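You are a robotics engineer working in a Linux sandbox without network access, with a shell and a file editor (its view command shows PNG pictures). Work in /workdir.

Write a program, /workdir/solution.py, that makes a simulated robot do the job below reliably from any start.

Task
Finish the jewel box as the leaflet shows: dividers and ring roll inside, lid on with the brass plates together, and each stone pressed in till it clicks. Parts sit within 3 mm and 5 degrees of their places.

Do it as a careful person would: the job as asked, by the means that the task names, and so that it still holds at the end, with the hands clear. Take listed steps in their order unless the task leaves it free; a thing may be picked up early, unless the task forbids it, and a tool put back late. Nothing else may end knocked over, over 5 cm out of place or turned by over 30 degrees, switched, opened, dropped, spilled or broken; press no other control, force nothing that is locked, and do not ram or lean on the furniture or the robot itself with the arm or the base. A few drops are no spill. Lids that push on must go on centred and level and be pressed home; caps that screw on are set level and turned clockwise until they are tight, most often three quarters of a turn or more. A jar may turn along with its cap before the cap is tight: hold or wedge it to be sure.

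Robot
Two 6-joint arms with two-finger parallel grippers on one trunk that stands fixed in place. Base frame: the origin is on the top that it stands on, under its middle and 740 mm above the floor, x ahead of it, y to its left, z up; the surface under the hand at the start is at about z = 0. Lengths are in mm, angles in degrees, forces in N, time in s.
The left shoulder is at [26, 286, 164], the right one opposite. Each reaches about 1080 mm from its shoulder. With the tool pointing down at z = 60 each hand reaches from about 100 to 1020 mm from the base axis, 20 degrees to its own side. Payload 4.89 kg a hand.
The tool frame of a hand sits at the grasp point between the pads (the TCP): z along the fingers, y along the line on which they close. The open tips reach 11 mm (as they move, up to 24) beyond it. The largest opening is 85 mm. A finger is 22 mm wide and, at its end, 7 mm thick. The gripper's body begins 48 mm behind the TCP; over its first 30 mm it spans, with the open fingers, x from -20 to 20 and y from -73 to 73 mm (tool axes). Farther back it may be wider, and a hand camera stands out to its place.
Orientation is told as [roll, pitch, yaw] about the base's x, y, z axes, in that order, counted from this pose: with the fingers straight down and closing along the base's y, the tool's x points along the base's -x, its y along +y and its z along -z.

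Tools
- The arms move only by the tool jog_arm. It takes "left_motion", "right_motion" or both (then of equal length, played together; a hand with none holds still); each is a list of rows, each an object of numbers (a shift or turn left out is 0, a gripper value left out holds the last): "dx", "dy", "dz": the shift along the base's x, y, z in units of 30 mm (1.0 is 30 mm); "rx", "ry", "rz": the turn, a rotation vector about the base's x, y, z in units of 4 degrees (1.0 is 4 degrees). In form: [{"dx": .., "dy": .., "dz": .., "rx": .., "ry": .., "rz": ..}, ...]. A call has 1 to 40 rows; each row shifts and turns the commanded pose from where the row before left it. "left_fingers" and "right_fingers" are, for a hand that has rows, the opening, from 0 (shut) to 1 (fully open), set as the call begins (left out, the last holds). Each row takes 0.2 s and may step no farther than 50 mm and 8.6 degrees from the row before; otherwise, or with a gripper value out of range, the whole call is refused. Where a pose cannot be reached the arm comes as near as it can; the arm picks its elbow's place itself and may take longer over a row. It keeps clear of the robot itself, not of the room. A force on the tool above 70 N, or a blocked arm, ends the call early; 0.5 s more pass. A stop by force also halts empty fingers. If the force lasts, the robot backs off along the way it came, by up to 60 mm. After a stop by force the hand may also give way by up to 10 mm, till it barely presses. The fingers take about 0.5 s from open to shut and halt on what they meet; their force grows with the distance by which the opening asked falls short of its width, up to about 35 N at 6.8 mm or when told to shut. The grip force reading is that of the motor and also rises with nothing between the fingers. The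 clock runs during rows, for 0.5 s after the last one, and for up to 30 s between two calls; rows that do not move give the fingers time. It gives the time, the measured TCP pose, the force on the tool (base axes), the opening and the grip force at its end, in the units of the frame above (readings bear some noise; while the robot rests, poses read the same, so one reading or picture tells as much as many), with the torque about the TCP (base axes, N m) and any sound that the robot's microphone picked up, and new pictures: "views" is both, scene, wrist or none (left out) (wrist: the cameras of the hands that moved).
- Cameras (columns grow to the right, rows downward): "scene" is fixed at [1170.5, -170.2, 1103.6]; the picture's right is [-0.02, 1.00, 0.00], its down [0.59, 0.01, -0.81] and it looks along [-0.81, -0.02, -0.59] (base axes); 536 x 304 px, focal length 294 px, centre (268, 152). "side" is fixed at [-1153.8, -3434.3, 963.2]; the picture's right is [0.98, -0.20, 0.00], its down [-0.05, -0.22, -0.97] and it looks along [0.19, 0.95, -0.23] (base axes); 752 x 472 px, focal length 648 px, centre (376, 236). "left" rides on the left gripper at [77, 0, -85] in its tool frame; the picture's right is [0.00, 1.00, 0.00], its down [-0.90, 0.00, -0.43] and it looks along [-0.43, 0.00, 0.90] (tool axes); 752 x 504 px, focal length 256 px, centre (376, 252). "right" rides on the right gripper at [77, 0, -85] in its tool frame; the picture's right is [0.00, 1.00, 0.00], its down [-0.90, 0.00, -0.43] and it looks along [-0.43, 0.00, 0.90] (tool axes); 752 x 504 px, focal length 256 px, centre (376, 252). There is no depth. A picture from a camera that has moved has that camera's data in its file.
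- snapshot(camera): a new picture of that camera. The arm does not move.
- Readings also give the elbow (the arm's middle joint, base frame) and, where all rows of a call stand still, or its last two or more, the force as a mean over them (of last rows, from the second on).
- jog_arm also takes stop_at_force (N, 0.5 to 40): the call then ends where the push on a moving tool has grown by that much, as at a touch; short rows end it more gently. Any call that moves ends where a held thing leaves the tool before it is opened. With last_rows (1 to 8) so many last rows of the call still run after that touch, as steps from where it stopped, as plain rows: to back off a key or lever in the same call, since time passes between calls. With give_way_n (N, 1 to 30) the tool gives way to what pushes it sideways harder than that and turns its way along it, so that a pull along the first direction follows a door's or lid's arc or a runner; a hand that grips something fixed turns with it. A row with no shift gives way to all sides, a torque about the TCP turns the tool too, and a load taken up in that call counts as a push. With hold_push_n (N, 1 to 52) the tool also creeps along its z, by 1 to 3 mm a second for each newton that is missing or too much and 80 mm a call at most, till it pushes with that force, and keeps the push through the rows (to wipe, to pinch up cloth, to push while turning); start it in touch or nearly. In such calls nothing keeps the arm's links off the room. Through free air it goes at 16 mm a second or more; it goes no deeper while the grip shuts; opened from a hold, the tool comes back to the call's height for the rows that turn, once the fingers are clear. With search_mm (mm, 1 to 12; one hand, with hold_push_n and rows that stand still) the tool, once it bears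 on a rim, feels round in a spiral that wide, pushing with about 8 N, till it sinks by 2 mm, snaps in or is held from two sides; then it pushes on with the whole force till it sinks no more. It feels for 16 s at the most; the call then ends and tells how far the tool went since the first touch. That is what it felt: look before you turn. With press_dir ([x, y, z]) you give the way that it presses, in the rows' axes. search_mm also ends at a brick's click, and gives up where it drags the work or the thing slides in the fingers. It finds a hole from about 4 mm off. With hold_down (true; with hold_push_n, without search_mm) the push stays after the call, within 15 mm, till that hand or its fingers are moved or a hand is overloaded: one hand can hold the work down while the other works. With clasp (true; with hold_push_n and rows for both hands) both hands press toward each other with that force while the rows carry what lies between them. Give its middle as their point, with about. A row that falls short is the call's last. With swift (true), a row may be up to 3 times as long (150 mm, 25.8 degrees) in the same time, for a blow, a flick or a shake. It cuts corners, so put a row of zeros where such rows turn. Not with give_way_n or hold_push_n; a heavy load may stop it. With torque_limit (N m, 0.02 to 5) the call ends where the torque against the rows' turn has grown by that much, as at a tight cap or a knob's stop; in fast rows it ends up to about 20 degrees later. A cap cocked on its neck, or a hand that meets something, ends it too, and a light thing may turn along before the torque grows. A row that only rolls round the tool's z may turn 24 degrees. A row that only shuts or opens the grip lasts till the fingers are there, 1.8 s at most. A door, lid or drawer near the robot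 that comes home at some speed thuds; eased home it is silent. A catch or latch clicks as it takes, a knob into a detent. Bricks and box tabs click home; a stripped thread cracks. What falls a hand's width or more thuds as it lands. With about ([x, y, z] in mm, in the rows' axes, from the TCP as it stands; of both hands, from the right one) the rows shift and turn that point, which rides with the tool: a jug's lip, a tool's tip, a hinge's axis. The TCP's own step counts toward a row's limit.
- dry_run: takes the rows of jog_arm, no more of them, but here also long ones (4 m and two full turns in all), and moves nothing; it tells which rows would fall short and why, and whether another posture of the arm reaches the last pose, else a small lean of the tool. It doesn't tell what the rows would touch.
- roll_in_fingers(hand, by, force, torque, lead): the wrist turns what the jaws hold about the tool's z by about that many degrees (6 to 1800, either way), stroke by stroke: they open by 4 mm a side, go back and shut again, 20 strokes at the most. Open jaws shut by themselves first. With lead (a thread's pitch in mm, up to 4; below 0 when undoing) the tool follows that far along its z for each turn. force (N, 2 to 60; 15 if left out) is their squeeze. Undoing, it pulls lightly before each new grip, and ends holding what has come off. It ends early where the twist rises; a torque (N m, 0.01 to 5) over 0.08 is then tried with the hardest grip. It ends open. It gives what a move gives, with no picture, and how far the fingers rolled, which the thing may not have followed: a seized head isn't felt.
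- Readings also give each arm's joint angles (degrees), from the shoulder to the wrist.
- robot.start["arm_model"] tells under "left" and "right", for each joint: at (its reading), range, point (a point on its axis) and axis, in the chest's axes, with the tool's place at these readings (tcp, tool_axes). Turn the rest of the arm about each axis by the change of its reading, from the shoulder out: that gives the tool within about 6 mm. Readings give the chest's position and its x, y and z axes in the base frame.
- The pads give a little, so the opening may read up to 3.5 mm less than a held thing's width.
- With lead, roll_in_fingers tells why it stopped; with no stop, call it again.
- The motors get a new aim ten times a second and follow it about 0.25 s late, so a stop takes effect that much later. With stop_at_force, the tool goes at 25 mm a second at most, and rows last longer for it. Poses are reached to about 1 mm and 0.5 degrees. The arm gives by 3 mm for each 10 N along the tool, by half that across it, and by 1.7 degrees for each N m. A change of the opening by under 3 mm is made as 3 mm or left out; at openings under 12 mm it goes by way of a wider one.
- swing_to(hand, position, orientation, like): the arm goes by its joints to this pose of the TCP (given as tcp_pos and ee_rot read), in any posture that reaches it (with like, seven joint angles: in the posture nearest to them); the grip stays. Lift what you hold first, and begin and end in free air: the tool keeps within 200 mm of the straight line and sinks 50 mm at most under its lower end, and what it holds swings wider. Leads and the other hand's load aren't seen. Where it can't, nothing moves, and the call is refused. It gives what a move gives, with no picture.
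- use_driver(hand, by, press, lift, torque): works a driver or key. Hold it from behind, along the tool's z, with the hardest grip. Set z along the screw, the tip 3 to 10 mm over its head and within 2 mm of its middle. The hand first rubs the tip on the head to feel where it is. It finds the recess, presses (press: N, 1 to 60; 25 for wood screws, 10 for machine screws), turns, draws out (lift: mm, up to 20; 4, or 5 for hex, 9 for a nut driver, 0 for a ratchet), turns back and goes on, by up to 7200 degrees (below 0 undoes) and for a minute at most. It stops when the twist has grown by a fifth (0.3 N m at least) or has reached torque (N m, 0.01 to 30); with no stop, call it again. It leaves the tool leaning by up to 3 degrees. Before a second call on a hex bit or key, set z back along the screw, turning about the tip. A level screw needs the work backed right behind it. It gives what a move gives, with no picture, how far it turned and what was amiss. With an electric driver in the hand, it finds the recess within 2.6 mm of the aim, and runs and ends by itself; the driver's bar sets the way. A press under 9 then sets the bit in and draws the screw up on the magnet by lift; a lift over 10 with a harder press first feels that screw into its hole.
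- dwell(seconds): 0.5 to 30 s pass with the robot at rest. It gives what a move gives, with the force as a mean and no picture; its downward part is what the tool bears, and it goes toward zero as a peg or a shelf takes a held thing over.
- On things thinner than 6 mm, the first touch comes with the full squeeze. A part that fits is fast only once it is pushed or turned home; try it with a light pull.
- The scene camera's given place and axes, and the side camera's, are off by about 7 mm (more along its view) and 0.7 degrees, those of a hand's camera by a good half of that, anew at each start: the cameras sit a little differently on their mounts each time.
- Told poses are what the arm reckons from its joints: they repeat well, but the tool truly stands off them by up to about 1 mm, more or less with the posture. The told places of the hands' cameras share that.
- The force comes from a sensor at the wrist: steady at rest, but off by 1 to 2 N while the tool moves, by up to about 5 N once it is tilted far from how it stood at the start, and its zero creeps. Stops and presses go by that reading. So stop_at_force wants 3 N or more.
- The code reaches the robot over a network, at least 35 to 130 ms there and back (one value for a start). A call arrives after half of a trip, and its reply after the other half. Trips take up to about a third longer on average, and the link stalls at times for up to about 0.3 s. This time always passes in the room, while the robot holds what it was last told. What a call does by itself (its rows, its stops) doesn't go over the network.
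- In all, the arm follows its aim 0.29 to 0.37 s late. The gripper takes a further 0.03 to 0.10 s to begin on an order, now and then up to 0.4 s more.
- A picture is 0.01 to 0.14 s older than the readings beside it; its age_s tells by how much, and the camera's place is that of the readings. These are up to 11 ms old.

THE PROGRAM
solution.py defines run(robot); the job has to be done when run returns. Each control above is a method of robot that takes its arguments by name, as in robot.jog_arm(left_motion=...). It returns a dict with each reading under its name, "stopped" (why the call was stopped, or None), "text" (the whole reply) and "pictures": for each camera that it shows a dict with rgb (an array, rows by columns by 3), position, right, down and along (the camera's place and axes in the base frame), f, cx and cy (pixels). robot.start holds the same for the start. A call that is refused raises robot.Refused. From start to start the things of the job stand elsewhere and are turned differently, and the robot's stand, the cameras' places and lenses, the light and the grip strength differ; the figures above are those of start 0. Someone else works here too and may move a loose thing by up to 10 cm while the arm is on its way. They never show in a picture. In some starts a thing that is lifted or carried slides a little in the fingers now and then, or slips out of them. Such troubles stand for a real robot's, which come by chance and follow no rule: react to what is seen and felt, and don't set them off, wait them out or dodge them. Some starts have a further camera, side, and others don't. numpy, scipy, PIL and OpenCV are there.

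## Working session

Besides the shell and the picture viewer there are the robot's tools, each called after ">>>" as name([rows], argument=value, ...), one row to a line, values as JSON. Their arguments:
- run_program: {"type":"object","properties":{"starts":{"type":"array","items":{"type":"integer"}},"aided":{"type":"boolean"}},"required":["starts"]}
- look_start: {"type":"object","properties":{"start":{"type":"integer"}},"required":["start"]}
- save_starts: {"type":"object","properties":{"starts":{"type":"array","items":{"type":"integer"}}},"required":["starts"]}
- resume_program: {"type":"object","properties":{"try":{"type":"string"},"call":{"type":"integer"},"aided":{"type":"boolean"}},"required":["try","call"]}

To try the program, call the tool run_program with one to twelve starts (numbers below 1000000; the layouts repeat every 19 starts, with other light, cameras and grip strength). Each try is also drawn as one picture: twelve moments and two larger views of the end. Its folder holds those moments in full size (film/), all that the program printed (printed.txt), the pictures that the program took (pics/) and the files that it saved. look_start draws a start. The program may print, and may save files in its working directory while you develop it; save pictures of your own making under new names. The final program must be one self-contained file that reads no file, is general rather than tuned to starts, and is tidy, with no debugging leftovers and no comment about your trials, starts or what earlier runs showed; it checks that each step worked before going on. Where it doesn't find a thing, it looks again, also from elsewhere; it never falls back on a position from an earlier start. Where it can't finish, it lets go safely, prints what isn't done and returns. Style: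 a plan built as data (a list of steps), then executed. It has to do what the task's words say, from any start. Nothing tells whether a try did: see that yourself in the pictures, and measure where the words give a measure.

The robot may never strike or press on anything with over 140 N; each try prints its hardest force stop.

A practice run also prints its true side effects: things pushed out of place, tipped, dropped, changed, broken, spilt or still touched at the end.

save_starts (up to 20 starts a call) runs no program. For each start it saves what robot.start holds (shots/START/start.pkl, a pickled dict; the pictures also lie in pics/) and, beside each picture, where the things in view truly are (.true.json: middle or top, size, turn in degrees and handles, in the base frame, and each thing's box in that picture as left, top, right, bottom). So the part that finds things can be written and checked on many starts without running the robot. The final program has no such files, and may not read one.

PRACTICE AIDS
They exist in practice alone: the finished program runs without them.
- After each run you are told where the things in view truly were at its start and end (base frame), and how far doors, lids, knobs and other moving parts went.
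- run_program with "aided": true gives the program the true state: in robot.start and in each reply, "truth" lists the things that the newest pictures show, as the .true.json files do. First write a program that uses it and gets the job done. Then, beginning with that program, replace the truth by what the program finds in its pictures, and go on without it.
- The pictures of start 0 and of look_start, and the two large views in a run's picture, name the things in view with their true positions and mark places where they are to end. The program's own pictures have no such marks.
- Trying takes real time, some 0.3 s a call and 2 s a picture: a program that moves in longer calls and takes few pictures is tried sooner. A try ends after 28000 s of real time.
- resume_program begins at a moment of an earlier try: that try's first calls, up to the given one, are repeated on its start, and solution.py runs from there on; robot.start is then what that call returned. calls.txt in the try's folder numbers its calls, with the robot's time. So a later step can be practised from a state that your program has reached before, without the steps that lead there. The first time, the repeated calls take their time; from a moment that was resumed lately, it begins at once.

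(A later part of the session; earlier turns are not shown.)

```bash
cd /workdir && cat src/a_*.py src/b_*.py src/c_*.py
```

```text
"""Finishes the jewel box: dividers, ring roll, lid and six stones, in the leaflet's order.

Every thing has a small solid model that is found and fitted in the hand cameras' pictures.
PLAN lists where each part belongs.  For each step the robot looks, picks a grip that suits
both ends of the way, carries the part, seats it by touch and looks again to see that it sits.
Lengths are in mm and angles in degrees; a pose is a 4 x 4 matrix in the base frame.
"""
from collections import namedtuple
from functools import cached_property, lru_cache
from itertools import product

import cv2
import numpy as np
from numpy.linalg import inv, norm
from scipy.spatial import ConvexHull
from scipy.spatial.transform import Rotation


# ---------------------------------------------------------------- poses

def shift(x=0.0, y=0.0, z=0.0):
    pose = np.eye(4)
    pose[:3, 3] = x, y, z
    return pose


def turn(x=0.0, y=0.0, z=0.0):
    """The pose that turns by this rotation vector."""
    pose = np.eye(4)
    pose[:3, :3] = cv2.Rodrigues(np.radians([x, y, z]))[0]
    return pose


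def turn_of(pose):
    """The rotation vector of a pose."""
    return Rotation.from_matrix(pose[:3, :3]).as_rotvec(degrees=True)


def placed(pose, position):
    """The same orientation at another position."""
    pose = pose.copy()
    pose[:3, 3] = position
    return pose


def apply(pose, points):
    """Points carried by one pose, or by each of a stack of poses."""
    if pose.ndim == 3:
        return points @ pose[:, :3, :3].transpose(0, 2, 1) + pose[:, None, :3, 3]
    return points @ pose[:3, :3].T + pose[:3, 3]


def nudged(pose, change, pivot):
    """The pose shifted by change[:3] and turned by change[3:] about a point of its own."""
    at = apply(pose, np.asarray(pivot, float))
    return shift(*(at + change[:3])) @ turn(*change[3:]) @ shift(*-at) @ pose


def unit(vectors):
    return vectors / np.maximum(norm(vectors, axis=-1, keepdims=True), 1e-9)


def tilt_of(pose):
    return np.degrees(np.arccos(np.clip(pose[2, 2], -1, 1)))


def yaw_of(pose):
    return np.degrees(np.arctan2(pose[1, 0], pose[0, 0]))


def wrapped(angle):
    return (angle + 180) % 360 - 180


# ---------------------------------------------------------------- solids

class Solid:
    """A convex piece of one stuff."""

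    def __init__(self, points, stuff):
        self.hull = ConvexHull(np.asarray(points, float))
        self.stuff = STUFFS.index(stuff)
        self.points = self.hull.points[self.hull.vertices]
        self.planes = np.unique(self.hull.equations.round(5), axis=0)
        self.centre = (self.points.min(0) + self.points.max(0)) / 2
        self.radius = norm(self.points - self.centre, axis=1).max()

    def edges(self, spacing):
        """Short pieces of all edges: rows of (middle, extent, normal, other normal)."""
        hull, rows = self.hull, []
        for face, neighbours in enumerate(hull.neighbors):
            for corner, other in enumerate(neighbours):
                one, two = hull.equations[face, :3], hull.equations[other, :3]
                if other > face and one @ two < 0.9999:
                    a, b = hull.points[np.delete(hull.simplices[face], corner)]
                    count = max(1, round(norm(b - a) / spacing))
                    rows += [(a + (b - a) * (k + 0.5) / count, (b - a) / count, one, two)
                             for k in range(count)]
        return np.array(rows)

    def skin(self, spacing):
        """Points spread evenly over the surface, and their normals."""
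        a, b, c = self.hull.points[self.hull.simplices].transpose(1, 0, 2)
        areas = np.cumsum(norm(np.cross(b - a, c - a), axis=1) / 2)
        marks = np.arange(0.5, areas[-1] / spacing ** 2)
        face = np.searchsorted(areas, marks * spacing ** 2)
        u, v = (marks[:, None] * [0.7548776662, 0.5698402910] % 1).T[..., None]
        u, v = np.where(u + v > 1, (1 - u, 1 - v), (u, v))
        return a[face] + u * (b - a)[face] + v * (c - a)[face], self.hull.equations[face, :3]

    def holds(self, points, margin):
        return (points @ self.planes[:, :3].T + self.planes[:, 3]).max(1) < margin


UPRIGHT, UPSIDE_DOWN, ON_FACE, ON_BACK, ON_END = (0, 0), (180, 0), (90, 0), (-90, 0), (0, 90)


class Shape:
    """A union of solids.

    It looks the same after any turn about z in `spins`; `rests` are the ways it can lie.
    """

    def __init__(self, solids, spins=(0,), rests=(UPRIGHT,)):
        self.solids, self.spins, self.rests = solids, spins, rests
        self.stuffs = sorted({solid.stuff for solid in solids})
        self.points = np.vstack([solid.points for solid in solids])
        self.low, self.high = self.points.min(0), self.points.max(0)
        self.centre, self.size = (self.low + self.high) / 2, self.high - self.low
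        self.radius = norm(self.points - self.centre, axis=1).max()

    @cached_property
    def edges(self):
        return np.vstack([solid.edges(np.clip(self.radius / 15, 1.5, 4)) for solid in self.solids])

    @cached_property
    def spacing(self):
        return np.sqrt(ConvexHull(self.points).area / 600)

    @cached_property
    def skin(self):
        """Points, normals and stuffs of the outer surface."""
        pieces = []
        for solid in self.solids:
            points, normals = solid.skin(self.spacing)
            outer = np.ones(len(points), bool)
            for other in self.solids:
                outer &= ~other.holds(points + 0.1 * normals, 0)
            pieces.append((points[outer], normals[outer], np.full(outer.sum(), solid.stuff)))
        return [np.concatenate(column) for column in zip(*pieces)]


def cast(bodies, eye, rays):
    """Depth, stuff, normal and body number of what unit rays from the eye meet first."""
    depth, normal = np.full(len(rays), np.inf), np.zeros((len(rays), 3))
    stuff, number = np.zeros(len(rays), int), np.full(len(rays), -1)

    def toward(ball, start, directions):
        way = ball.centre - start
        gap = way @ way - ball.radius ** 2
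        return directions @ way > (np.sqrt(gap) if gap > 0 else -np.inf)

    for index, (shape, pose) in enumerate(bodies):
        start, local = apply(inv(pose), eye), rays @ pose[:3, :3]
        near = np.flatnonzero(toward(shape, start, local))
        for solid in shape.solids if len(near) else ():
            some = near[toward(solid, start, local[near])]
            slope = local[some] @ solid.planes[:, :3].T + 1e-12
            reach = -(solid.planes[:, :3] @ start + solid.planes[:, 3]) / slope
            entering = np.where(slope < 0, reach, -np.inf)
            enter, leave = entering.max(1), np.where(slope > 0, reach, np.inf).min(1)
            hit = (enter > 0) & (enter < leave) & (enter < depth[some])
            some = some[hit]
            depth[some], stuff[some], number[some] = enter[hit], solid.stuff, index
            normal[some] = solid.planes[entering[hit].argmax(1), :3] @ pose[:3, :3].T
    return depth, stuff, normal, number


def span(extent):
    return (-extent, extent) if np.isscalar(extent) else extent


def block(x, y, z, stuff):
    """Each extent is a (from, to) pair or a half width."""
    return Solid(list(product(span(x), span(y), span(z))), stuff)


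def ellipse(x, y, corners=24):
    angles = np.linspace(0, 2 * np.pi, corners, endpoint=False)
    return np.c_[x * np.cos(angles), y * np.sin(angles)]


def octagon(half, cut):
    corner = np.array([(half, half - cut), (half - cut, half)])
    return np.vstack([corner * signs for signs in product((1, -1), repeat=2)])


def tower(outline, levels, stuff, at=(0, 0)):
    """An outline stacked up; each level is (scale, height)."""
    return Solid([(*(at + scale * corner), z) for scale, z in levels for corner in outline], stuff)


# ---------------------------------------------------------------- the things

STUFFS = ("table", "board", "paper", "black", "wood", "velvet", "brass", "pine",
          "purple", "teal", "orange", "red", "blue")
CROSSING = -22            # where the dividers cross, along the box
FLOOR, RIM = 8, 42        # heights in the box
LID_FOOT, LID_TOP = 35, 17
CUPS = {"oval": [(55, 0), (-55, 0)], "round": [(27, 32), (-27, 32)],
        "square": [(27, -32), (-27, -32)]}
DOME = [(1, 0), (1, 9.5), (0.92, 12), (0.71, 14.1), (0.38, 15.5), (0.05, 16)]


def box_shape():
    solids = [block(72, 47, (0, FLOOR), "velvet"), block(12, (-55.6, -55), (24, 38), "brass")]
    for side in (1, -1):
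        solids += [block(80, (47 * side, 55 * side), (0, RIM), "wood"),
                   block((72 * side, 80 * side), 47, (0, RIM), "wood")]
    return Shape(solids)


def lid_shape():
    outlines = {"oval": ellipse(12.9, 17.9), "round": ellipse(12.4, 12.4),
                "square": octagon(11.6, 3.5)}
    cups = [tower(outlines[kind], [(1, LID_TOP), (1, 21.5)], "brass", at)
            for kind, places in CUPS.items() for at in places]
    return Shape(cups + [block(71.5, 46.5, (0, 7), "wood"), block(80, 55, (7, 15.5), "wood"),
                         block(78.5, 53.5, (15.5, LID_TOP), "wood"),
                         block(12, (-55.6, -44), (LID_TOP, 18), "brass"),
                         tower(ellipse(5, 5, 16), [(1, LID_TOP), (1, 32)], "brass"),
                         tower(ellipse(10, 10), [(1, 32), (1, 43), (0.7, 46)], "brass")])


def divider_shape(half, notch, bridge):
    return Shape([block((-half, notch - 3.5), 3, (0, 25), "pine"),
                  block((notch - 3.5, notch + 3.5), 3, bridge, "pine"),
                  block((notch + 3.5, half), 3, (0, 25), "pine")],
                 (0,) if notch else (0, 180), [UPRIGHT, UPSIDE_DOWN, ON_FACE, ON_BACK])


def rack_shape():
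    return Shape([block(50, 45, (0, 4), "pine")] +
                 [block(50, y, (4, 12), "pine") for y in ((-45, -29.6), 22.4, (29.6, 45))],
                 (0, 180))


def roll_shape():
    ridges = [Solid([(x, middle + y, 18 + z) for x in (-40, 40) for y, z in ellipse(6, 6, 16)],
                    "velvet") for middle in (-12, 0, 12)]
    return Shape([block(40, 18, (0, 18), "velvet")] + ridges, (0, 180),
                 [UPRIGHT, UPSIDE_DOWN, ON_FACE, ON_END])


def leaflet_shape():
    profile = (-96.5, 0), (50, 265), (53, 265), (-93.5, 0)
    return Shape([Solid([(x, y, z) for x in (-210, 210) for y, z in profile], "paper")])


def stone_shape(outline, levels, stuff, spin, rests):
    return Shape([tower(outline, levels, stuff)], range(0, 360, spin), rests)


SHAPES = {
    "box": box_shape(),
    "lid": lid_shape(),
    "leaflet": leaflet_shape(),
    "rack": rack_shape(),
    "board": Shape([block(90, 60, (0, 6), "board")], (0, 180)),
    "tray": Shape([block(55, 45, (0, 22), "red")], (0, 180)),
    "bead": stone_shape(ellipse(18, 18), [(0.6, 0), (1, 15), (0.6, 30)], "blue", 15, [UPRIGHT]),
    "long divider": divider_shape(71.5, CROSSING, (12.5, 25)),
    "short divider": divider_shape(46.5, 0, (0, 12.5)),
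    "ring roll": roll_shape(),
    "oval": stone_shape(ellipse(11, 16, 32), DOME, "purple", 180, [UPRIGHT, UPSIDE_DOWN, ON_END]),
    "round": stone_shape(ellipse(10.5, 10.5), DOME, "teal", 15, [UPRIGHT, UPSIDE_DOWN, ON_END]),
    "square": stone_shape(octagon(9.5, 3), [(1, 0), (1, 10.5), (0.65, 14)], "orange", 90,
                          [UPRIGHT, UPSIDE_DOWN, ON_END]),
}


def tip_reach(opening):
    """How far the finger tips stand beyond the TCP."""
    return 11.5 + 57.15 * (np.sqrt(1 - ((opening / 2 - 5) / 57.15) ** 2) - 0.755)


@lru_cache(None)
def hand_shape(opening):
    """Fingers, links, body and camera in the tool frame."""
    y, tip = opening / 2, tip_reach(opening)
    solids = [Solid([(*corner, z) for corner in ellipse(38, 38, 12) for z in (-62, -190)], "black"),
              block(20, 40, (-80, -52), "black"), block((30, 100), 16, (-122, -92), "black"),
              block((-58, -20), 22, (-136, -94), "black")]
    for side in (1, -1):
        solids += [block(11, (side * y, side * (y + 7)), (tip - 38, tip), "black"),
                   Solid([(x, side * (y + out), tip - back) for x in (-11, 11) for out, back in
                          ((7, 5), (13, 18), (15, 38), (7, 38))], "black"),
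                   Solid([(x * sign, side * across, z) for sign in (1, -1) for x, across, z in
                          ((12, y + 2, tip - 38), (12, y + 15, tip - 38), (19, y + 2, tip - 46),
                           (14, y + 30, tip - 50), (14, y / 2 + 52, -60), (19, 40, -75),
                           (19, 10, -62))], "black")]
    return Shape(solids)


# ---------------------------------------------------------------- pictures

# Each stuff's colours lie along a line through (brightness, redness, blueness): logarithms,
# taken relative to the table top near by.
COLOURS = {
    "table": [(0.15, 0, 0), (-0.55, 0.02, -0.02)],
    "board": [(-0.45, -0.07, 0.18), (-0.8, -0.07, 0.18)],
    "paper": [(0.25, -0.03, 0.1), (-0.15, -0.04, 0.11)],
    "black": [(-1.0, -0.08, 0.17), (-1.5, -0.04, 0.1), (-2.6, 0, 0.03)],
    "wood": [(-0.5, 0.07, 0.09), (-0.9, 0.21, 0), (-1.3, 0.33, -0.12), (-2.2, 0.62, -0.08),
             (-2.3, 0.3, -0.05)],
    "velvet": [(-0.7, 0.32, 0.2), (-1.05, 0.63, 0.28), (-1.3, 0.8, 0.35), (-1.7, 0.65, 0.17)],
    "brass": [(0.4, 0, -0.15), (0.25, 0.03, -0.35), (-0.55, 0.18, -0.52), (-1.3, 0.26, -0.66)],
    "pine": [(-0.12, 0.12, -0.13), (-0.35, 0.16, -0.18), (-1.1, 0.27, -0.38)],
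    "purple": [(-0.1, 0.08, 0.38), (-0.6, 0.3, 0.8), (-0.8, 0.45, 1.0), (-1.5, 0.35, 0.6)],
    "teal": [(-0.07, -0.4, 0.13), (-0.5, -1.1, 0.15), (-1.2, -0.85, 0.05)],
    "orange": [(-0.1, 0.3, -0.2), (-0.35, 0.38, -0.4), (-0.6, 0.45, -0.8), (-0.85, 0.5, -1.3),
               (-1.3, 0.52, -0.9)],
    "red": [(-0.25, 0.45, -0.04), (-0.75, 0.9, -0.02), (-1.3, 1.2, -0.1)],
    "blue": [(-0.5, -0.22, 0.4), (-0.9, -0.45, 0.6), (-1.4, -0.55, 0.7)],
}
GRID_LOW, GRID_STEP, GRID_SIZE = np.array([-3, -1.4, -1.5]), np.array([0.1, 0.02, 0.02]), (38, 140, 140)
MOUNT = shift(76.7, 0, -84.8) @ turn(y=-25.43) @ turn(z=90)    # the camera in the tool frame
WORKTOP = np.array([(-80, -620), (720, 560)])                  # where parts are looked for


@lru_cache(None)
def colour_table():
    """For every colour of a grid, how likely it is of each stuff."""
    grid = (np.indices(GRID_SIZE).reshape(3, -1).T * GRID_STEP + GRID_LOW).astype(np.float32)
    likely = np.zeros((len(grid), len(STUFFS)), np.float32)
    for stuff, line in COLOURS.items():
        nearest = np.inf
        for a, b in zip(line, line[1:]):
            for colour in np.linspace(a, b, 7):
                spread = 0.032 + 0.09 * norm(colour[1:]) + 0.02 * max(0, -colour[0] - 0.8)
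                scale = np.float32([1 / 0.2, 1 / spread, 1 / spread])
                nearest = np.minimum(nearest, (((grid - np.float32(colour)) * scale) ** 2).sum(1))
        likely[:, STUFFS.index(stuff)] = (1 + nearest / 6) ** -5
    return likely / (likely.sum(1, keepdims=True) + 0.002)


def tones(rgb):
    """Brightness, redness and blueness."""
    logs = np.log(rgb.astype(np.float32) + 6)
    return np.dstack([logs.mean(2), logs[..., 0] - logs[..., 1], logs[..., 2] - logs[..., 1]])


def on_worktop(points):
    return ((points[..., :2] > WORKTOP[0]) & (points[..., :2] < WORKTOP[1])).all(-1)


class View:
    """A picture of a hand camera.

    `lens` corrects the told camera: shift, turn and focal length in per cent.  It is shared
    by all views of that camera and gets better as they are fitted.
    """

    def __init__(self, picture, lens, opening):
        self.rgb, self.lens, self.focus = picture["rgb"], lens, picture["f"]
        self.size = np.array(self.rgb.shape[1::-1])
        self.middle = np.array([picture["cx"], picture["cy"]]) - 0.5
        self.told = shift(*picture["position"])
        axes = np.array([picture["right"], picture["down"], picture["along"]]).T
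        self.told[:3, :3] = Rotation.from_matrix(axes).as_matrix()
        self.tool = self.told @ inv(MOUNT)
        self.hand = (hand_shape(round(opening)), self.tool)
        self.layers = {}

    def camera(self, lens=None):
        lens = self.lens if lens is None else lens
        return self.told @ shift(*lens[:3]) @ turn(*lens[3:6]), self.focus * (1 + lens[6] / 100)

    @property
    def eye(self):
        return apply(self.told, self.lens[:3])

    def project(self, points, lens=None):
        pose, focus = self.camera(lens)
        local = (points - pose[:3, 3]) @ pose[:3, :3]
        return local[..., :2] / np.maximum(local[..., 2:], 1e-3) * focus + self.middle

    def rays(self, pixels):
        pose, focus = self.camera()
        return unit(np.c_[(pixels - self.middle) / focus, np.ones(len(pixels))]) @ pose[:3, :3].T

    def lattice(self, step):
        """The pixels of every step-th row and column."""
        columns, rows = (np.arange(0, size, step) for size in self.size)
        return np.dstack(np.meshgrid(columns, rows))

    def on_level(self, pixels, height):
        """Where these pixels' rays meet a level plane."""
        rays = self.rays(pixels)
        return self.eye + rays * (height - self.eye[2]) / np.minimum(rays[:, 2:], -1e-3)

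    def inside(self, pixels, margin=0):
        return ((pixels >= margin) & (pixels <= self.size - 1 - margin)).all(-1)

    @cached_property
    def smooth(self):
        return cv2.GaussianBlur(self.rgb.astype(np.float32), (0, 0), 0.7)

    @cached_property
    def white(self):
        """The table's own colour across the picture, carried on under what covers it."""
        lattice = self.lattice(8)
        small = tones(cv2.resize(self.rgb, lattice.shape[1::-1], interpolation=cv2.INTER_AREA))
        ground = self.on_level(lattice.reshape(-1, 2) + 3.5, 0).reshape(*lattice.shape[:2], 3)
        top = on_worktop(ground) & (np.hypot(small[..., 1], small[..., 2] + 0.07) < 0.13)
        if top.sum() < 50:
            return np.float32([5.1, 0, -0.07])
        bright = small[top & (small[..., 0] > np.percentile(small[top, 0], 80) - 0.45)]
        warm = bright[bright[:, 2] < np.percentile(bright[:, 2], 20) + 0.05]
        white = np.broadcast_to(np.median(warm, 0), small.shape)
        for blur in (9, 6, 5):
            off = small - white
            table = on_worktop(ground) & (off[..., 0] > -0.35) & (norm(off[..., 1:], axis=2) < 0.06)
            weight = table.astype(np.float32)
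            white = ((cv2.GaussianBlur(small * weight[..., None], (0, 0), blur) + 0.02 * white) /
                     (cv2.GaussianBlur(weight, (0, 0), blur)[..., None] + 0.02))
        return cv2.resize(white, tuple(self.size))

    @cached_property
    def shares(self):
        """For each pixel, how likely it shows each stuff.

        A stone's glints count as stone, and what is printed on paper as paper too.
        """
        cell = np.rint((tones(self.smooth) - self.white - GRID_LOW) / GRID_STEP).astype(int)
        shares = colour_table()[np.ravel_multi_index(cell.transpose(2, 0, 1), GRID_SIZE, "clip")]
        for stuff in map(STUFFS.index, ("purple", "teal", "orange")):
            filled = np.zeros(shares.shape[:2], np.uint8)
            for outline in outlines(shares[..., stuff] > 0.6, 10):
                cv2.fillConvexPoly(filled, cv2.convexHull(outline), 1)
            shares[cv2.erode(filled, np.ones((3, 3))) > 0] = np.eye(len(STUFFS))[stuff]
        paper = STUFFS.index("paper")
        sheets = cv2.morphologyEx(np.uint8(shares[..., paper] > 0.5), cv2.MORPH_OPEN, np.ones((3, 3)))
        shares[..., paper] = np.maximum(
            shares[..., paper], cv2.drawContours(0 * sheets, outlines(sheets, 2000), -1, 1, -1))
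        return shares

    def drawn(self, bodies):
        """Depth and stuff of the hand and these bodies, drawn coarsely and a little too wide."""
        lattice = self.lattice(3)
        depth = np.full(lattice.shape[:2], 1e5, np.float32)
        stuff = np.zeros(lattice.shape[:2], np.uint8)
        for shape, pose in [self.hand, *bodies]:
            key = id(shape), pose.round(2).tobytes(), self.lens.round().tobytes()
            if key not in self.layers:
                own, stuffs, _, _ = cast([(shape, pose)], self.eye, self.rays(lattice.reshape(-1, 2) + 1))
                own = np.minimum(own, 1e5).astype(np.float32).reshape(depth.shape)
                stuffs = stuffs.astype(np.uint8).reshape(depth.shape)
                wider = np.ones((3, 3))
                self.layers[key] = (cv2.erode(own, wider),
                                    np.where(own < 1e5, stuffs, cv2.dilate(stuffs, wider)))
            own, stuffs = self.layers[key]
            depth, stuff = np.minimum(depth, own), np.where(own < depth, stuffs, stuff)
        return [cv2.resize(image, tuple(self.size), interpolation=cv2.INTER_NEAREST)
                for image in (depth, stuff)]


def sample(image, pixels):
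    """The image's values at a 2-D array of pixels."""
    return cv2.remap(image, pixels.astype(np.float32), None, cv2.INTER_LINEAR,
                     borderMode=cv2.BORDER_REPLICATE)


def outlines(mask, least):
    """The outlines of a mask's patches of at least so many pixels."""
    found = cv2.findContours(mask.astype(np.uint8), cv2.RETR_EXTERNAL, cv2.CHAIN_APPROX_SIMPLE)[0]
    return [outline for outline in found if cv2.contourArea(outline) >= least]
```

```bash
cd /workdir && cat src/d_*.py src/e_*.py
```

```text
# ---------------------------------------------------------------- fitting shapes to pictures

class Evidence:
    """How well the colours in some views speak for a shape here or there, among known bodies."""

    def __init__(self, shape, views, others):
        self.shape, self.maps = shape, []
        for view in views:
            depth, behind = view.drawn(others)
            gains = {}
            for stuff in shape.stuffs:
                gain = 2 * view.shares[..., stuff] - 1
                explained = (behind == stuff) | (behind == STUFFS.index("paper"))
                gains[stuff] = np.where(explained, np.minimum(gain, 0), gain)
            self.maps.append((view, depth, gains))

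    @staticmethod
    def _in_sight(view, depth, x, y, z):
        """Columns, rows and distances of points in the camera's frame, and whether they show."""
        distance, scale = np.sqrt(x * x + y * y + z * z), float(view.camera()[1]) / np.maximum(z, 1)
        column, row = x * scale + float(view.middle[0]), y * scale + float(view.middle[1])
        return column, row, distance, distance < cv2.remap(depth, column, row, cv2.INTER_NEAREST) + 6

    def at(self, points):
        """For a 2-D array of points, how surely the views show the shape's colours there."""
        total, count = 0, 0.5
        for view, depth, gains in self.maps:
            local = apply(inv(view.camera()[0]), points).astype(np.float32)
            column, row, _, seen = self._in_sight(view, depth, *local.transpose(2, 0, 1))
            best = np.maximum.reduce(list(gains.values()))
            total = total + seen * cv2.remap(best, column, row, cv2.INTER_LINEAR)
            count = count + seen
        return total / count

    def rate(self, poses):
        """For each pose: the area that agrees less the area that does not, the area seen, and all."""
        skin, normals, stuffs = self.shape.skin
        score = area = whole = 0
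        for view, depth, gains in self.maps:
            local = (inv(view.camera()[0]) @ poses)[:, :3].transpose(1, 0, 2).astype(np.float32)
            column, row, distance, seen = self._in_sight(
                view, depth, *(local[..., :3] @ np.float32(skin.T) + local[..., 3:]))
            eye = inv(poses)[:, :3] @ np.r_[view.eye, 1]
            facing = np.maximum(eye @ normals.T - (skin * normals).sum(1), 0) / distance ** 3
            whole, facing = whole + facing.sum(1) / len(self.maps), facing * seen
            area = area + facing.sum(1)
            for stuff, gain in gains.items():
                score = score + (facing * cv2.remap(gain, column, row, cv2.INTER_LINEAR)) @ (stuffs == stuff)
        return score, area, whole

    def agreement(self, pose):
        """Like rate, but for one pose and pixel by pixel: agreeing less other pixels, and all."""
        score = area = 0
        for view, depth, gains in self.maps:
            corners = view.project(apply(pose, self.shape.points))
            step = 1 + int(self.shape.radius / 45)
            low, high = np.clip([corners.min(0) // step * step, corners.max(0)], 0, view.size - 1)
            pixels = np.mgrid[int(low[0]):int(high[0]):step, int(low[1]):int(high[1]):step]
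            column, row = pixels.reshape(2, -1)
            own, stuffs, _, _ = cast([(self.shape, pose)], view.eye, view.rays(np.c_[column, row]))
            seen = own < depth[row, column] + 6
            area += seen.sum() * step ** 2
            score += sum(gain[row, column] @ (seen & (stuffs == stuff))
                         for stuff, gain in gains.items()) * step ** 2
        return score, area

    def climb(self, pose, spread, rounds=6):
        """The best pose near this one, by sampling ever closer around the best."""
        chance, spread = np.random.default_rng(0), np.array(spread, float)
        middle = np.zeros(6)
        for _ in range(rounds):
            changes = np.vstack([middle, middle + spread * chance.normal(size=(79, 6))])
            poses = np.array([nudged(pose, change, self.shape.centre) for change in changes])
            score = self.rate(poses)[0]
            best = np.argsort(-score)[:8]
            middle, spread = changes[best].mean(0), 0.3 * spread + 0.7 * changes[best].std(0)
        return poses[best[0]], score[best[0]]


Edges = namedtuple("Edges", "view points pixels across length before after")


def expected_edges(view, shape, pose, others):
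    """The shape's edges that the view should show, with the stuff on either side."""
    point, along, one, two = shape.edges.transpose(1, 0, 2)
    way = apply(inv(pose), view.eye) - point
    sees_one, sees_two = (one * way).sum(1) > 0, (two * way).sum(1) > 0
    sharp = (sees_one != sees_two) | (sees_one & ((one * two).sum(1) < 0.8))
    point, along = point[sharp], along[sharp]
    world = apply(pose, point)
    pixels = view.project(world)
    step = view.project(apply(pose, point + along)) - pixels
    across = unit(step) @ [[0, 1], [-1, 0]]
    bodies = [(shape, pose), view.hand, *others]
    offsets = np.array([0, -0.3, 0.3, -3, 3])[:, None, None]
    hits = cast(bodies, view.eye, view.rays((pixels + offsets * across).reshape(-1, 2)))
    depth, stuff, normal, number = (hit.reshape(5, len(point), *hit.shape[1:]) for hit in hits)
    depth = np.minimum(depth, 1e5)
    shows = ((stuff[1] != stuff[2]) | ((normal[1] * normal[2]).sum(1) < 0.8) |
             (abs(depth[1] - depth[2]) > 4))
    keep = (shows & view.inside(pixels, 8) & (depth[0] > norm(world - view.eye, axis=1) - 1) &
            (number[1:3] == 0).any(0) & (number != 1).all(0))
    return Edges(view, point[keep], pixels[keep], across[keep], norm(step[keep], axis=1),
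                 stuff[1, keep], stuff[2, keep])


def found_edges(edges, reach):
    """How far off each expected edge the likeliest true one lies, and how clear it is (0 to 1)."""
    view, count = edges.view, len(edges.points)
    if not count:
        return np.zeros(0), np.zeros(0)
    steps = np.arange(-np.ceil(reach) - 2, np.ceil(reach) + 2.1, 0.5)
    line = edges.pixels[:, None] + steps[:, None] * edges.across[:, None]
    along = (edges.across @ [[0, 1], [-1, 0]])[:, None]
    colours = np.mean([sample(view.smooth, line + k * along) for k in (-1, 0, 1)], 0)
    slope = norm(colours[:, 6:-2] - colours[:, 2:-6], axis=2)
    level = colours[:, 4:-4].mean(2)
    clear = slope / (slope + 0.08 * level + 4)
    cell = np.clip(np.rint(line), 0, view.size - 1).astype(int)
    side = (view.shares[cell[..., 1], cell[..., 0], edges.before[:, None]] -
            view.shares[cell[..., 1], cell[..., 0], edges.after[:, None]])
    fitting = np.clip(side[:, :-8] - side[:, 8:], -1, 1)
    steps = steps[4:-4]
    merit = np.sqrt(slope) * clear * (1.3 + fitting) * np.exp(-0.5 * (steps / reach) ** 2)
    merit[:, 1:-1] *= (slope[:, 1:-1] >= slope[:, :-2]) & (slope[:, 1:-1] >= slope[:, 2:])
    row, peak = np.arange(count), 1 + merit[:, 1:-1].argmax(1)
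    a, b, c = (slope[row, peak + k] for k in (-1, 0, 1))
    offset = steps[peak] + 0.25 * np.clip((a - c) / np.minimum(a - 2 * b + c, -1e-6), -1, 1)
    return offset, clear[row, peak] * (merit[row, peak] > 0) * (fitting[row, peak] > -0.5)


def edge_support(shape, pose, views, others):
    """The length of expected edge that is there less the length that is not, and all of it."""
    support = total = 0
    for view in views:
        edges = expected_edges(view, shape, pose, others)
        offset, clear = found_edges(edges, 2)
        support += (np.minimum(1.3 * clear, 1) * np.exp(-0.5 * (offset / 0.7) ** 2) - 0.35) @ edges.length
        total += edges.length.sum()
    return support, total


LEVEL = (20, 20, 0.01, 0.01, 0.01, 10)     # how far a pose may be off: shifts and turns
NEARLY_LEVEL = (20, 20, 1, 0.2, 0.2, 10)
FREE = (20, 20, 10, 10, 10, 10)
LENS_PLAY = np.array([4, 4, 6, 0.5, 0.5, 0.5, 0.3])


def fit(bodies, views, others, play, reaches=(4, 2.5, 1.5), frame=np.eye(4), calibrate=False):
    """The poses at which the bodies' edges best meet those in the views.

    `play` is taken along the axes of `frame`.  With `calibrate` the views' lens is fitted too.
    """
    axes, lens = frame[:3, :3], views[0].lens
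    scale = np.r_[np.tile(play, len(bodies)), LENS_PLAY if calibrate else []]
    state = np.r_[np.zeros(6 * len(bodies)), lens if calibrate else []]

    def poses_of(values):
        return [nudged(pose, np.r_[axes @ change[:3], axes @ change[3:]], shape.centre)
                for (shape, pose), change in zip(bodies, values[:6 * len(bodies)].reshape(-1, 6))]

    def misses(values):
        poses, trial = poses_of(values), values[-7:] if calibrate else None
        return np.concatenate([((edges.view.project(apply(poses[index], edges.points), trial) -
                                 edges.pixels) * edges.across).sum(1) - offset
                               for index, edges, offset, _ in seen])

    for reach in reaches:
        now = [(shape, pose) for (shape, _), pose in zip(bodies, poses_of(state))]
        seen = []
        for (index, body), view in product(enumerate(now), views):
            edges = expected_edges(view, *body, now[:index] + now[index + 1:] + others)
            seen.append((index, edges, *found_edges(edges, reach)))
        trust = np.concatenate([clear ** 2 * edges.length / 3 for _, edges, _, clear in seen])
        start = state
        base = misses(start)
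        slopes = np.array([(misses(start + 0.01 * step) - base) / 0.01 for step in np.eye(len(state))]).T
        for width in np.geomspace(reach, reach / 4, 6):
            weight = trust / (1 + ((base + slopes @ (state - start)) / width) ** 2) ** 2
            weighted = slopes.T * weight
            state = np.linalg.solve(weighted @ slopes + np.diag(scale ** -2),
                                    weighted @ (slopes @ start - base))
        if calibrate:
            lens[:] = state[-7:]
    return poses_of(state)


# ---------------------------------------------------------------- what lies where

class Thing:
    """A thing on the table.  Its pose is None while unknown; one that rides on a base moves with it."""

    def __init__(self, kind):
        self.kind, self.name, self.shape = kind, kind + " stone" * (kind in CUPS), SHAPES[kind]
        self.base = self.own_pose = self.last_seen = None

    @property
    def pose(self):
        if self.base is None:
            return self.own_pose
        return None if self.base.pose is None else self.base.pose @ self.own_pose

    @pose.setter
    def pose(self, pose):
        self.own_pose = pose if self.base is None else inv(self.base.pose) @ pose

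    @property
    def body(self):
        return self.shape, self.pose

    @property
    def centre(self):
        return apply(self.pose, self.shape.centre)

    @property
    def root(self):
        return self if self.base is None else self.base.root

    def ride_on(self, base):
        pose, self.base = self.pose, base
        self.pose = pose

    def lose(self):
        if self.pose is not None:
            self.last_seen = self.centre
        self.base = self.own_pose = None


class Terrain:
    """The height of whatever stands on each spot of the table."""

    ORIGIN, SIZE = np.array([-500, -1100]), (2000, 1500)

    def __init__(self, bodies):
        self.height = np.zeros(self.SIZE, np.float32)
        self.widened = {0: self.height}
        for shape, pose in bodies:
            for solid in shape.solids:
                self._add(apply(pose, solid.points), solid.planes[:, :3] @ pose[:3, :3].T)

    def _add(self, points, normals):
        corners = points[:, :2] - self.ORIGIN
        low = np.clip(np.floor(corners.min(0)), 0, self.SIZE[::-1]).astype(int)
        high = np.clip(np.ceil(corners.max(0)) + 1, 0, self.SIZE[::-1]).astype(int)
        patch = self.height[low[1]:high[1], low[0]:high[0]]
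        if not patch.size:
            return
        top = np.zeros(patch.shape, np.float32)
        cv2.fillConvexPoly(top, cv2.convexHull(np.rint(corners - low).astype(np.int32)),
                           float(points[:, 2].max()))
        x, y = (np.arange(a, b) + origin for a, b, origin in zip(low, high, self.ORIGIN))
        for normal in normals[normals[:, 2] > 0.1]:
            plane = (points @ normal).max() - normal[0] * x - normal[1] * y[:, None]
            top = np.minimum(top, plane / normal[2] + 0.5)
        np.maximum(patch, top, out=patch)

    def under(self, points, margin=0):
        """The greatest height within `margin` of each point."""
        if margin not in self.widened:
            disc = cv2.getStructuringElement(cv2.MORPH_ELLIPSE, (2 * margin + 1,) * 2)
            self.widened[margin] = cv2.dilate(self.height, disc)
        cell = np.clip(np.rint(points[..., :2] - self.ORIGIN), 0, np.array(self.SIZE[::-1]) - 1)
        return self.widened[margin][cell[..., 1].astype(int), cell[..., 0].astype(int)]

    def gap(self, points, margin=0):
        """How far the lowest of each set of points stays above what is under it."""
        return (points[..., 2] - self.under(points, margin)).min(-1)


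def resting(shape, rest, yaw, spot):
    """The pose of a shape that lies in this way with its middle over a spot of a level surface."""
    pose = turn(z=yaw) @ turn(*rest) @ shift(*-shape.centre)
    return shift(spot[0], spot[1], spot[2] - apply(pose, shape.points)[:, 2].min()) @ pose


def yaws_of(shape, rest, step):
    """The turns about the vertical that make a difference to a shape lying in this way."""
    return range(0, 360 // len(shape.spins) if rest in (UPRIGHT, UPSIDE_DOWN) else 360, step)


def mismatch(shape, pose, target):
    """The distance and the angle between two poses of a shape, its symmetry allowed for."""
    angle = min(norm(turn_of(pose @ turn(z=spin) @ inv(target))) for spin in shape.spins)
    if len(shape.spins) > 4:
        angle = tilt_of(inv(target) @ pose)
    return norm(apply(pose, shape.centre) - apply(target, shape.centre)), angle


class Scene:
    """All things, and the ways to find them in views."""

    def __init__(self, things):
        self.things = things

    def bodies(self, *left_out):
        return [thing.body for thing in self.things
                if thing.pose is not None and thing not in left_out]

    def spots(self, thing, evidence, terrain, near, reach):
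        """Places on top of the terrain where the views show the thing's colours."""
        shape = thing.shape
        low, high = WORKTOP if near is None else np.clip(near[:2] + [[-reach], [reach]], *WORKTOP)
        ground = np.dstack(np.meshgrid(np.arange(low[0], high[0], 3), np.arange(low[1], high[1], 3), [0]))
        width, spots = np.sort(shape.size)[1], []
        for margin in (0, 12):
            ground[..., 2] = terrain.under(ground, margin)
            likely = np.maximum(evidence.at(ground + [0, 0, shape.size.min() * 0.6]), 0)
            likely = cv2.GaussianBlur(likely, (0, 0), width / 12 + 0.5)
            for _ in range(int(6 + shape.radius / 10)):
                row, column = np.unravel_index(likely.argmax(), likely.shape)
                spot = ground[row, column].copy()
                if likely[row, column] > 0.12 and all(norm(spot - other) > 5 for other in spots):
                    spots.append(spot)
                cv2.circle(likely, (int(column), int(row)), int(2 + width / 14), 0, -1)
        return spots

    def find(self, thing, views, near=None, reach=170):
        """Searches the views for a thing, roughly; tells whether it is there."""
        shape, others = thing.shape, self.bodies(thing)
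        evidence, trials = Evidence(shape, views, others), []
        terrain = Terrain(others if len(shape.rests) > 1 or thing.kind == "lid" else [])
        for spot, rest in product(self.spots(thing, evidence, terrain, near, reach), shape.rests):
            poses = np.array([resting(shape, rest, yaw, spot) for yaw in yaws_of(shape, rest, 15)])
            score = evidence.rate(poses)[0] * (1 if rest == UPRIGHT else 0.9)
            trials += [(score[k], rest, poses[k]) for k in np.argsort(-score)[:2]]
        trials.sort(key=lambda trial: -trial[0])
        best, stray = (0, None), 3 + shape.radius / 7
        for _, rest, pose in trials[:5]:
            pose, score = evidence.climb(pose, (stray, stray, 0, 0, 0, 10), 8)
            best = max(best, (score * (1 if rest == UPRIGHT else 0.9), pose), key=lambda b: b[0])
        if best[1] is not None:
            score, seen, whole = (value[0] for value in evidence.rate(best[1][None]))
            if seen > 0.4 * whole and score > 0.3 * seen:
                thing.pose = best[1]
                return True
        return False

    def settle(self, thing, views):
        """Fits a roughly known thing in every way it may lie and keeps the best.

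        Gives how well that fits (0 to 1) and its lead over any other way of lying.
        """
        shape, others = thing.shape, self.bodies(thing)
        evidence, terrain, trials = Evidence(shape, views, others), Terrain(others), []
        loose = len(shape.rests) > 1 or thing.kind == "lid"
        middle = thing.centre
        for rest in shape.rests:
            level = min(terrain.under(middle), middle[2]) if loose else 0
            poses = np.array([resting(shape, rest, yaw, (*middle[:2], level))
                              for yaw in yaws_of(shape, rest, 10)])
            pose = poses[evidence.rate(poses)[0].argmax()]
            pose, _ = evidence.climb(pose, (3, 3, 0, 0, 0, 5), 4)
            starts = [pose]
            if len(shape.spins) == 1 or rest not in (UPRIGHT, UPSIDE_DOWN):
                starts.append(nudged(pose, [0, 0, 0, 0, 0, 180], shape.centre))
            for pose in starts:
                ways = [(0, fit([(shape, pose)], views, others, NEARLY_LEVEL)[0])]
                if loose and np.ptp(terrain.under(apply(pose, shape.skin[0]), 2)) > 2:
                    pose, _ = evidence.climb(pose, (3, 3, 2 + shape.radius / 8, 12, 12, 5), 8)
                    ways.append((0.02, fit([(shape, pose)], views, others, FREE)[0]))
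                for handicap, pose in ways:
                    colour, area = evidence.agreement(pose)
                    merit = colour + 3 * edge_support(shape, pose, views, others)[0]
                    trials.append((merit - handicap * area, colour, area, pose))
        trials.sort(key=lambda trial: -trial[0])
        merit, colour, area, thing.pose = trials[0]
        rivals = [trial[0] for trial in trials if mismatch(shape, trial[3], thing.pose)[1] > 40]
        return colour / max(area, 1), merit - max(rivals, default=-np.inf)

    def follow(self, thing, view):
        """Checks a thing against a new view, and searches near by if it has been moved."""
        if not view.inside(view.project(thing.centre), 10):
            return
        riders = [other for other in self.things if other.root is thing]
        evidence, pose = Evidence(thing.shape, [view], self.bodies(*riders)), thing.pose
        score, seen, whole = (value[0] for value in evidence.rate(pose[None]))
        if seen < 0.6 * whole or score > 0.35 * seen or thing.kind == "leaflet":
            return
        thing.last_seen, thing.pose = thing.centre, None
        if self.find(thing, [view], thing.last_seen):
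            if evidence.rate(thing.pose[None])[0][0] < score + 0.15 * seen:
                thing.pose = pose
        elif score > -0.3 * seen:
            thing.pose = pose
```

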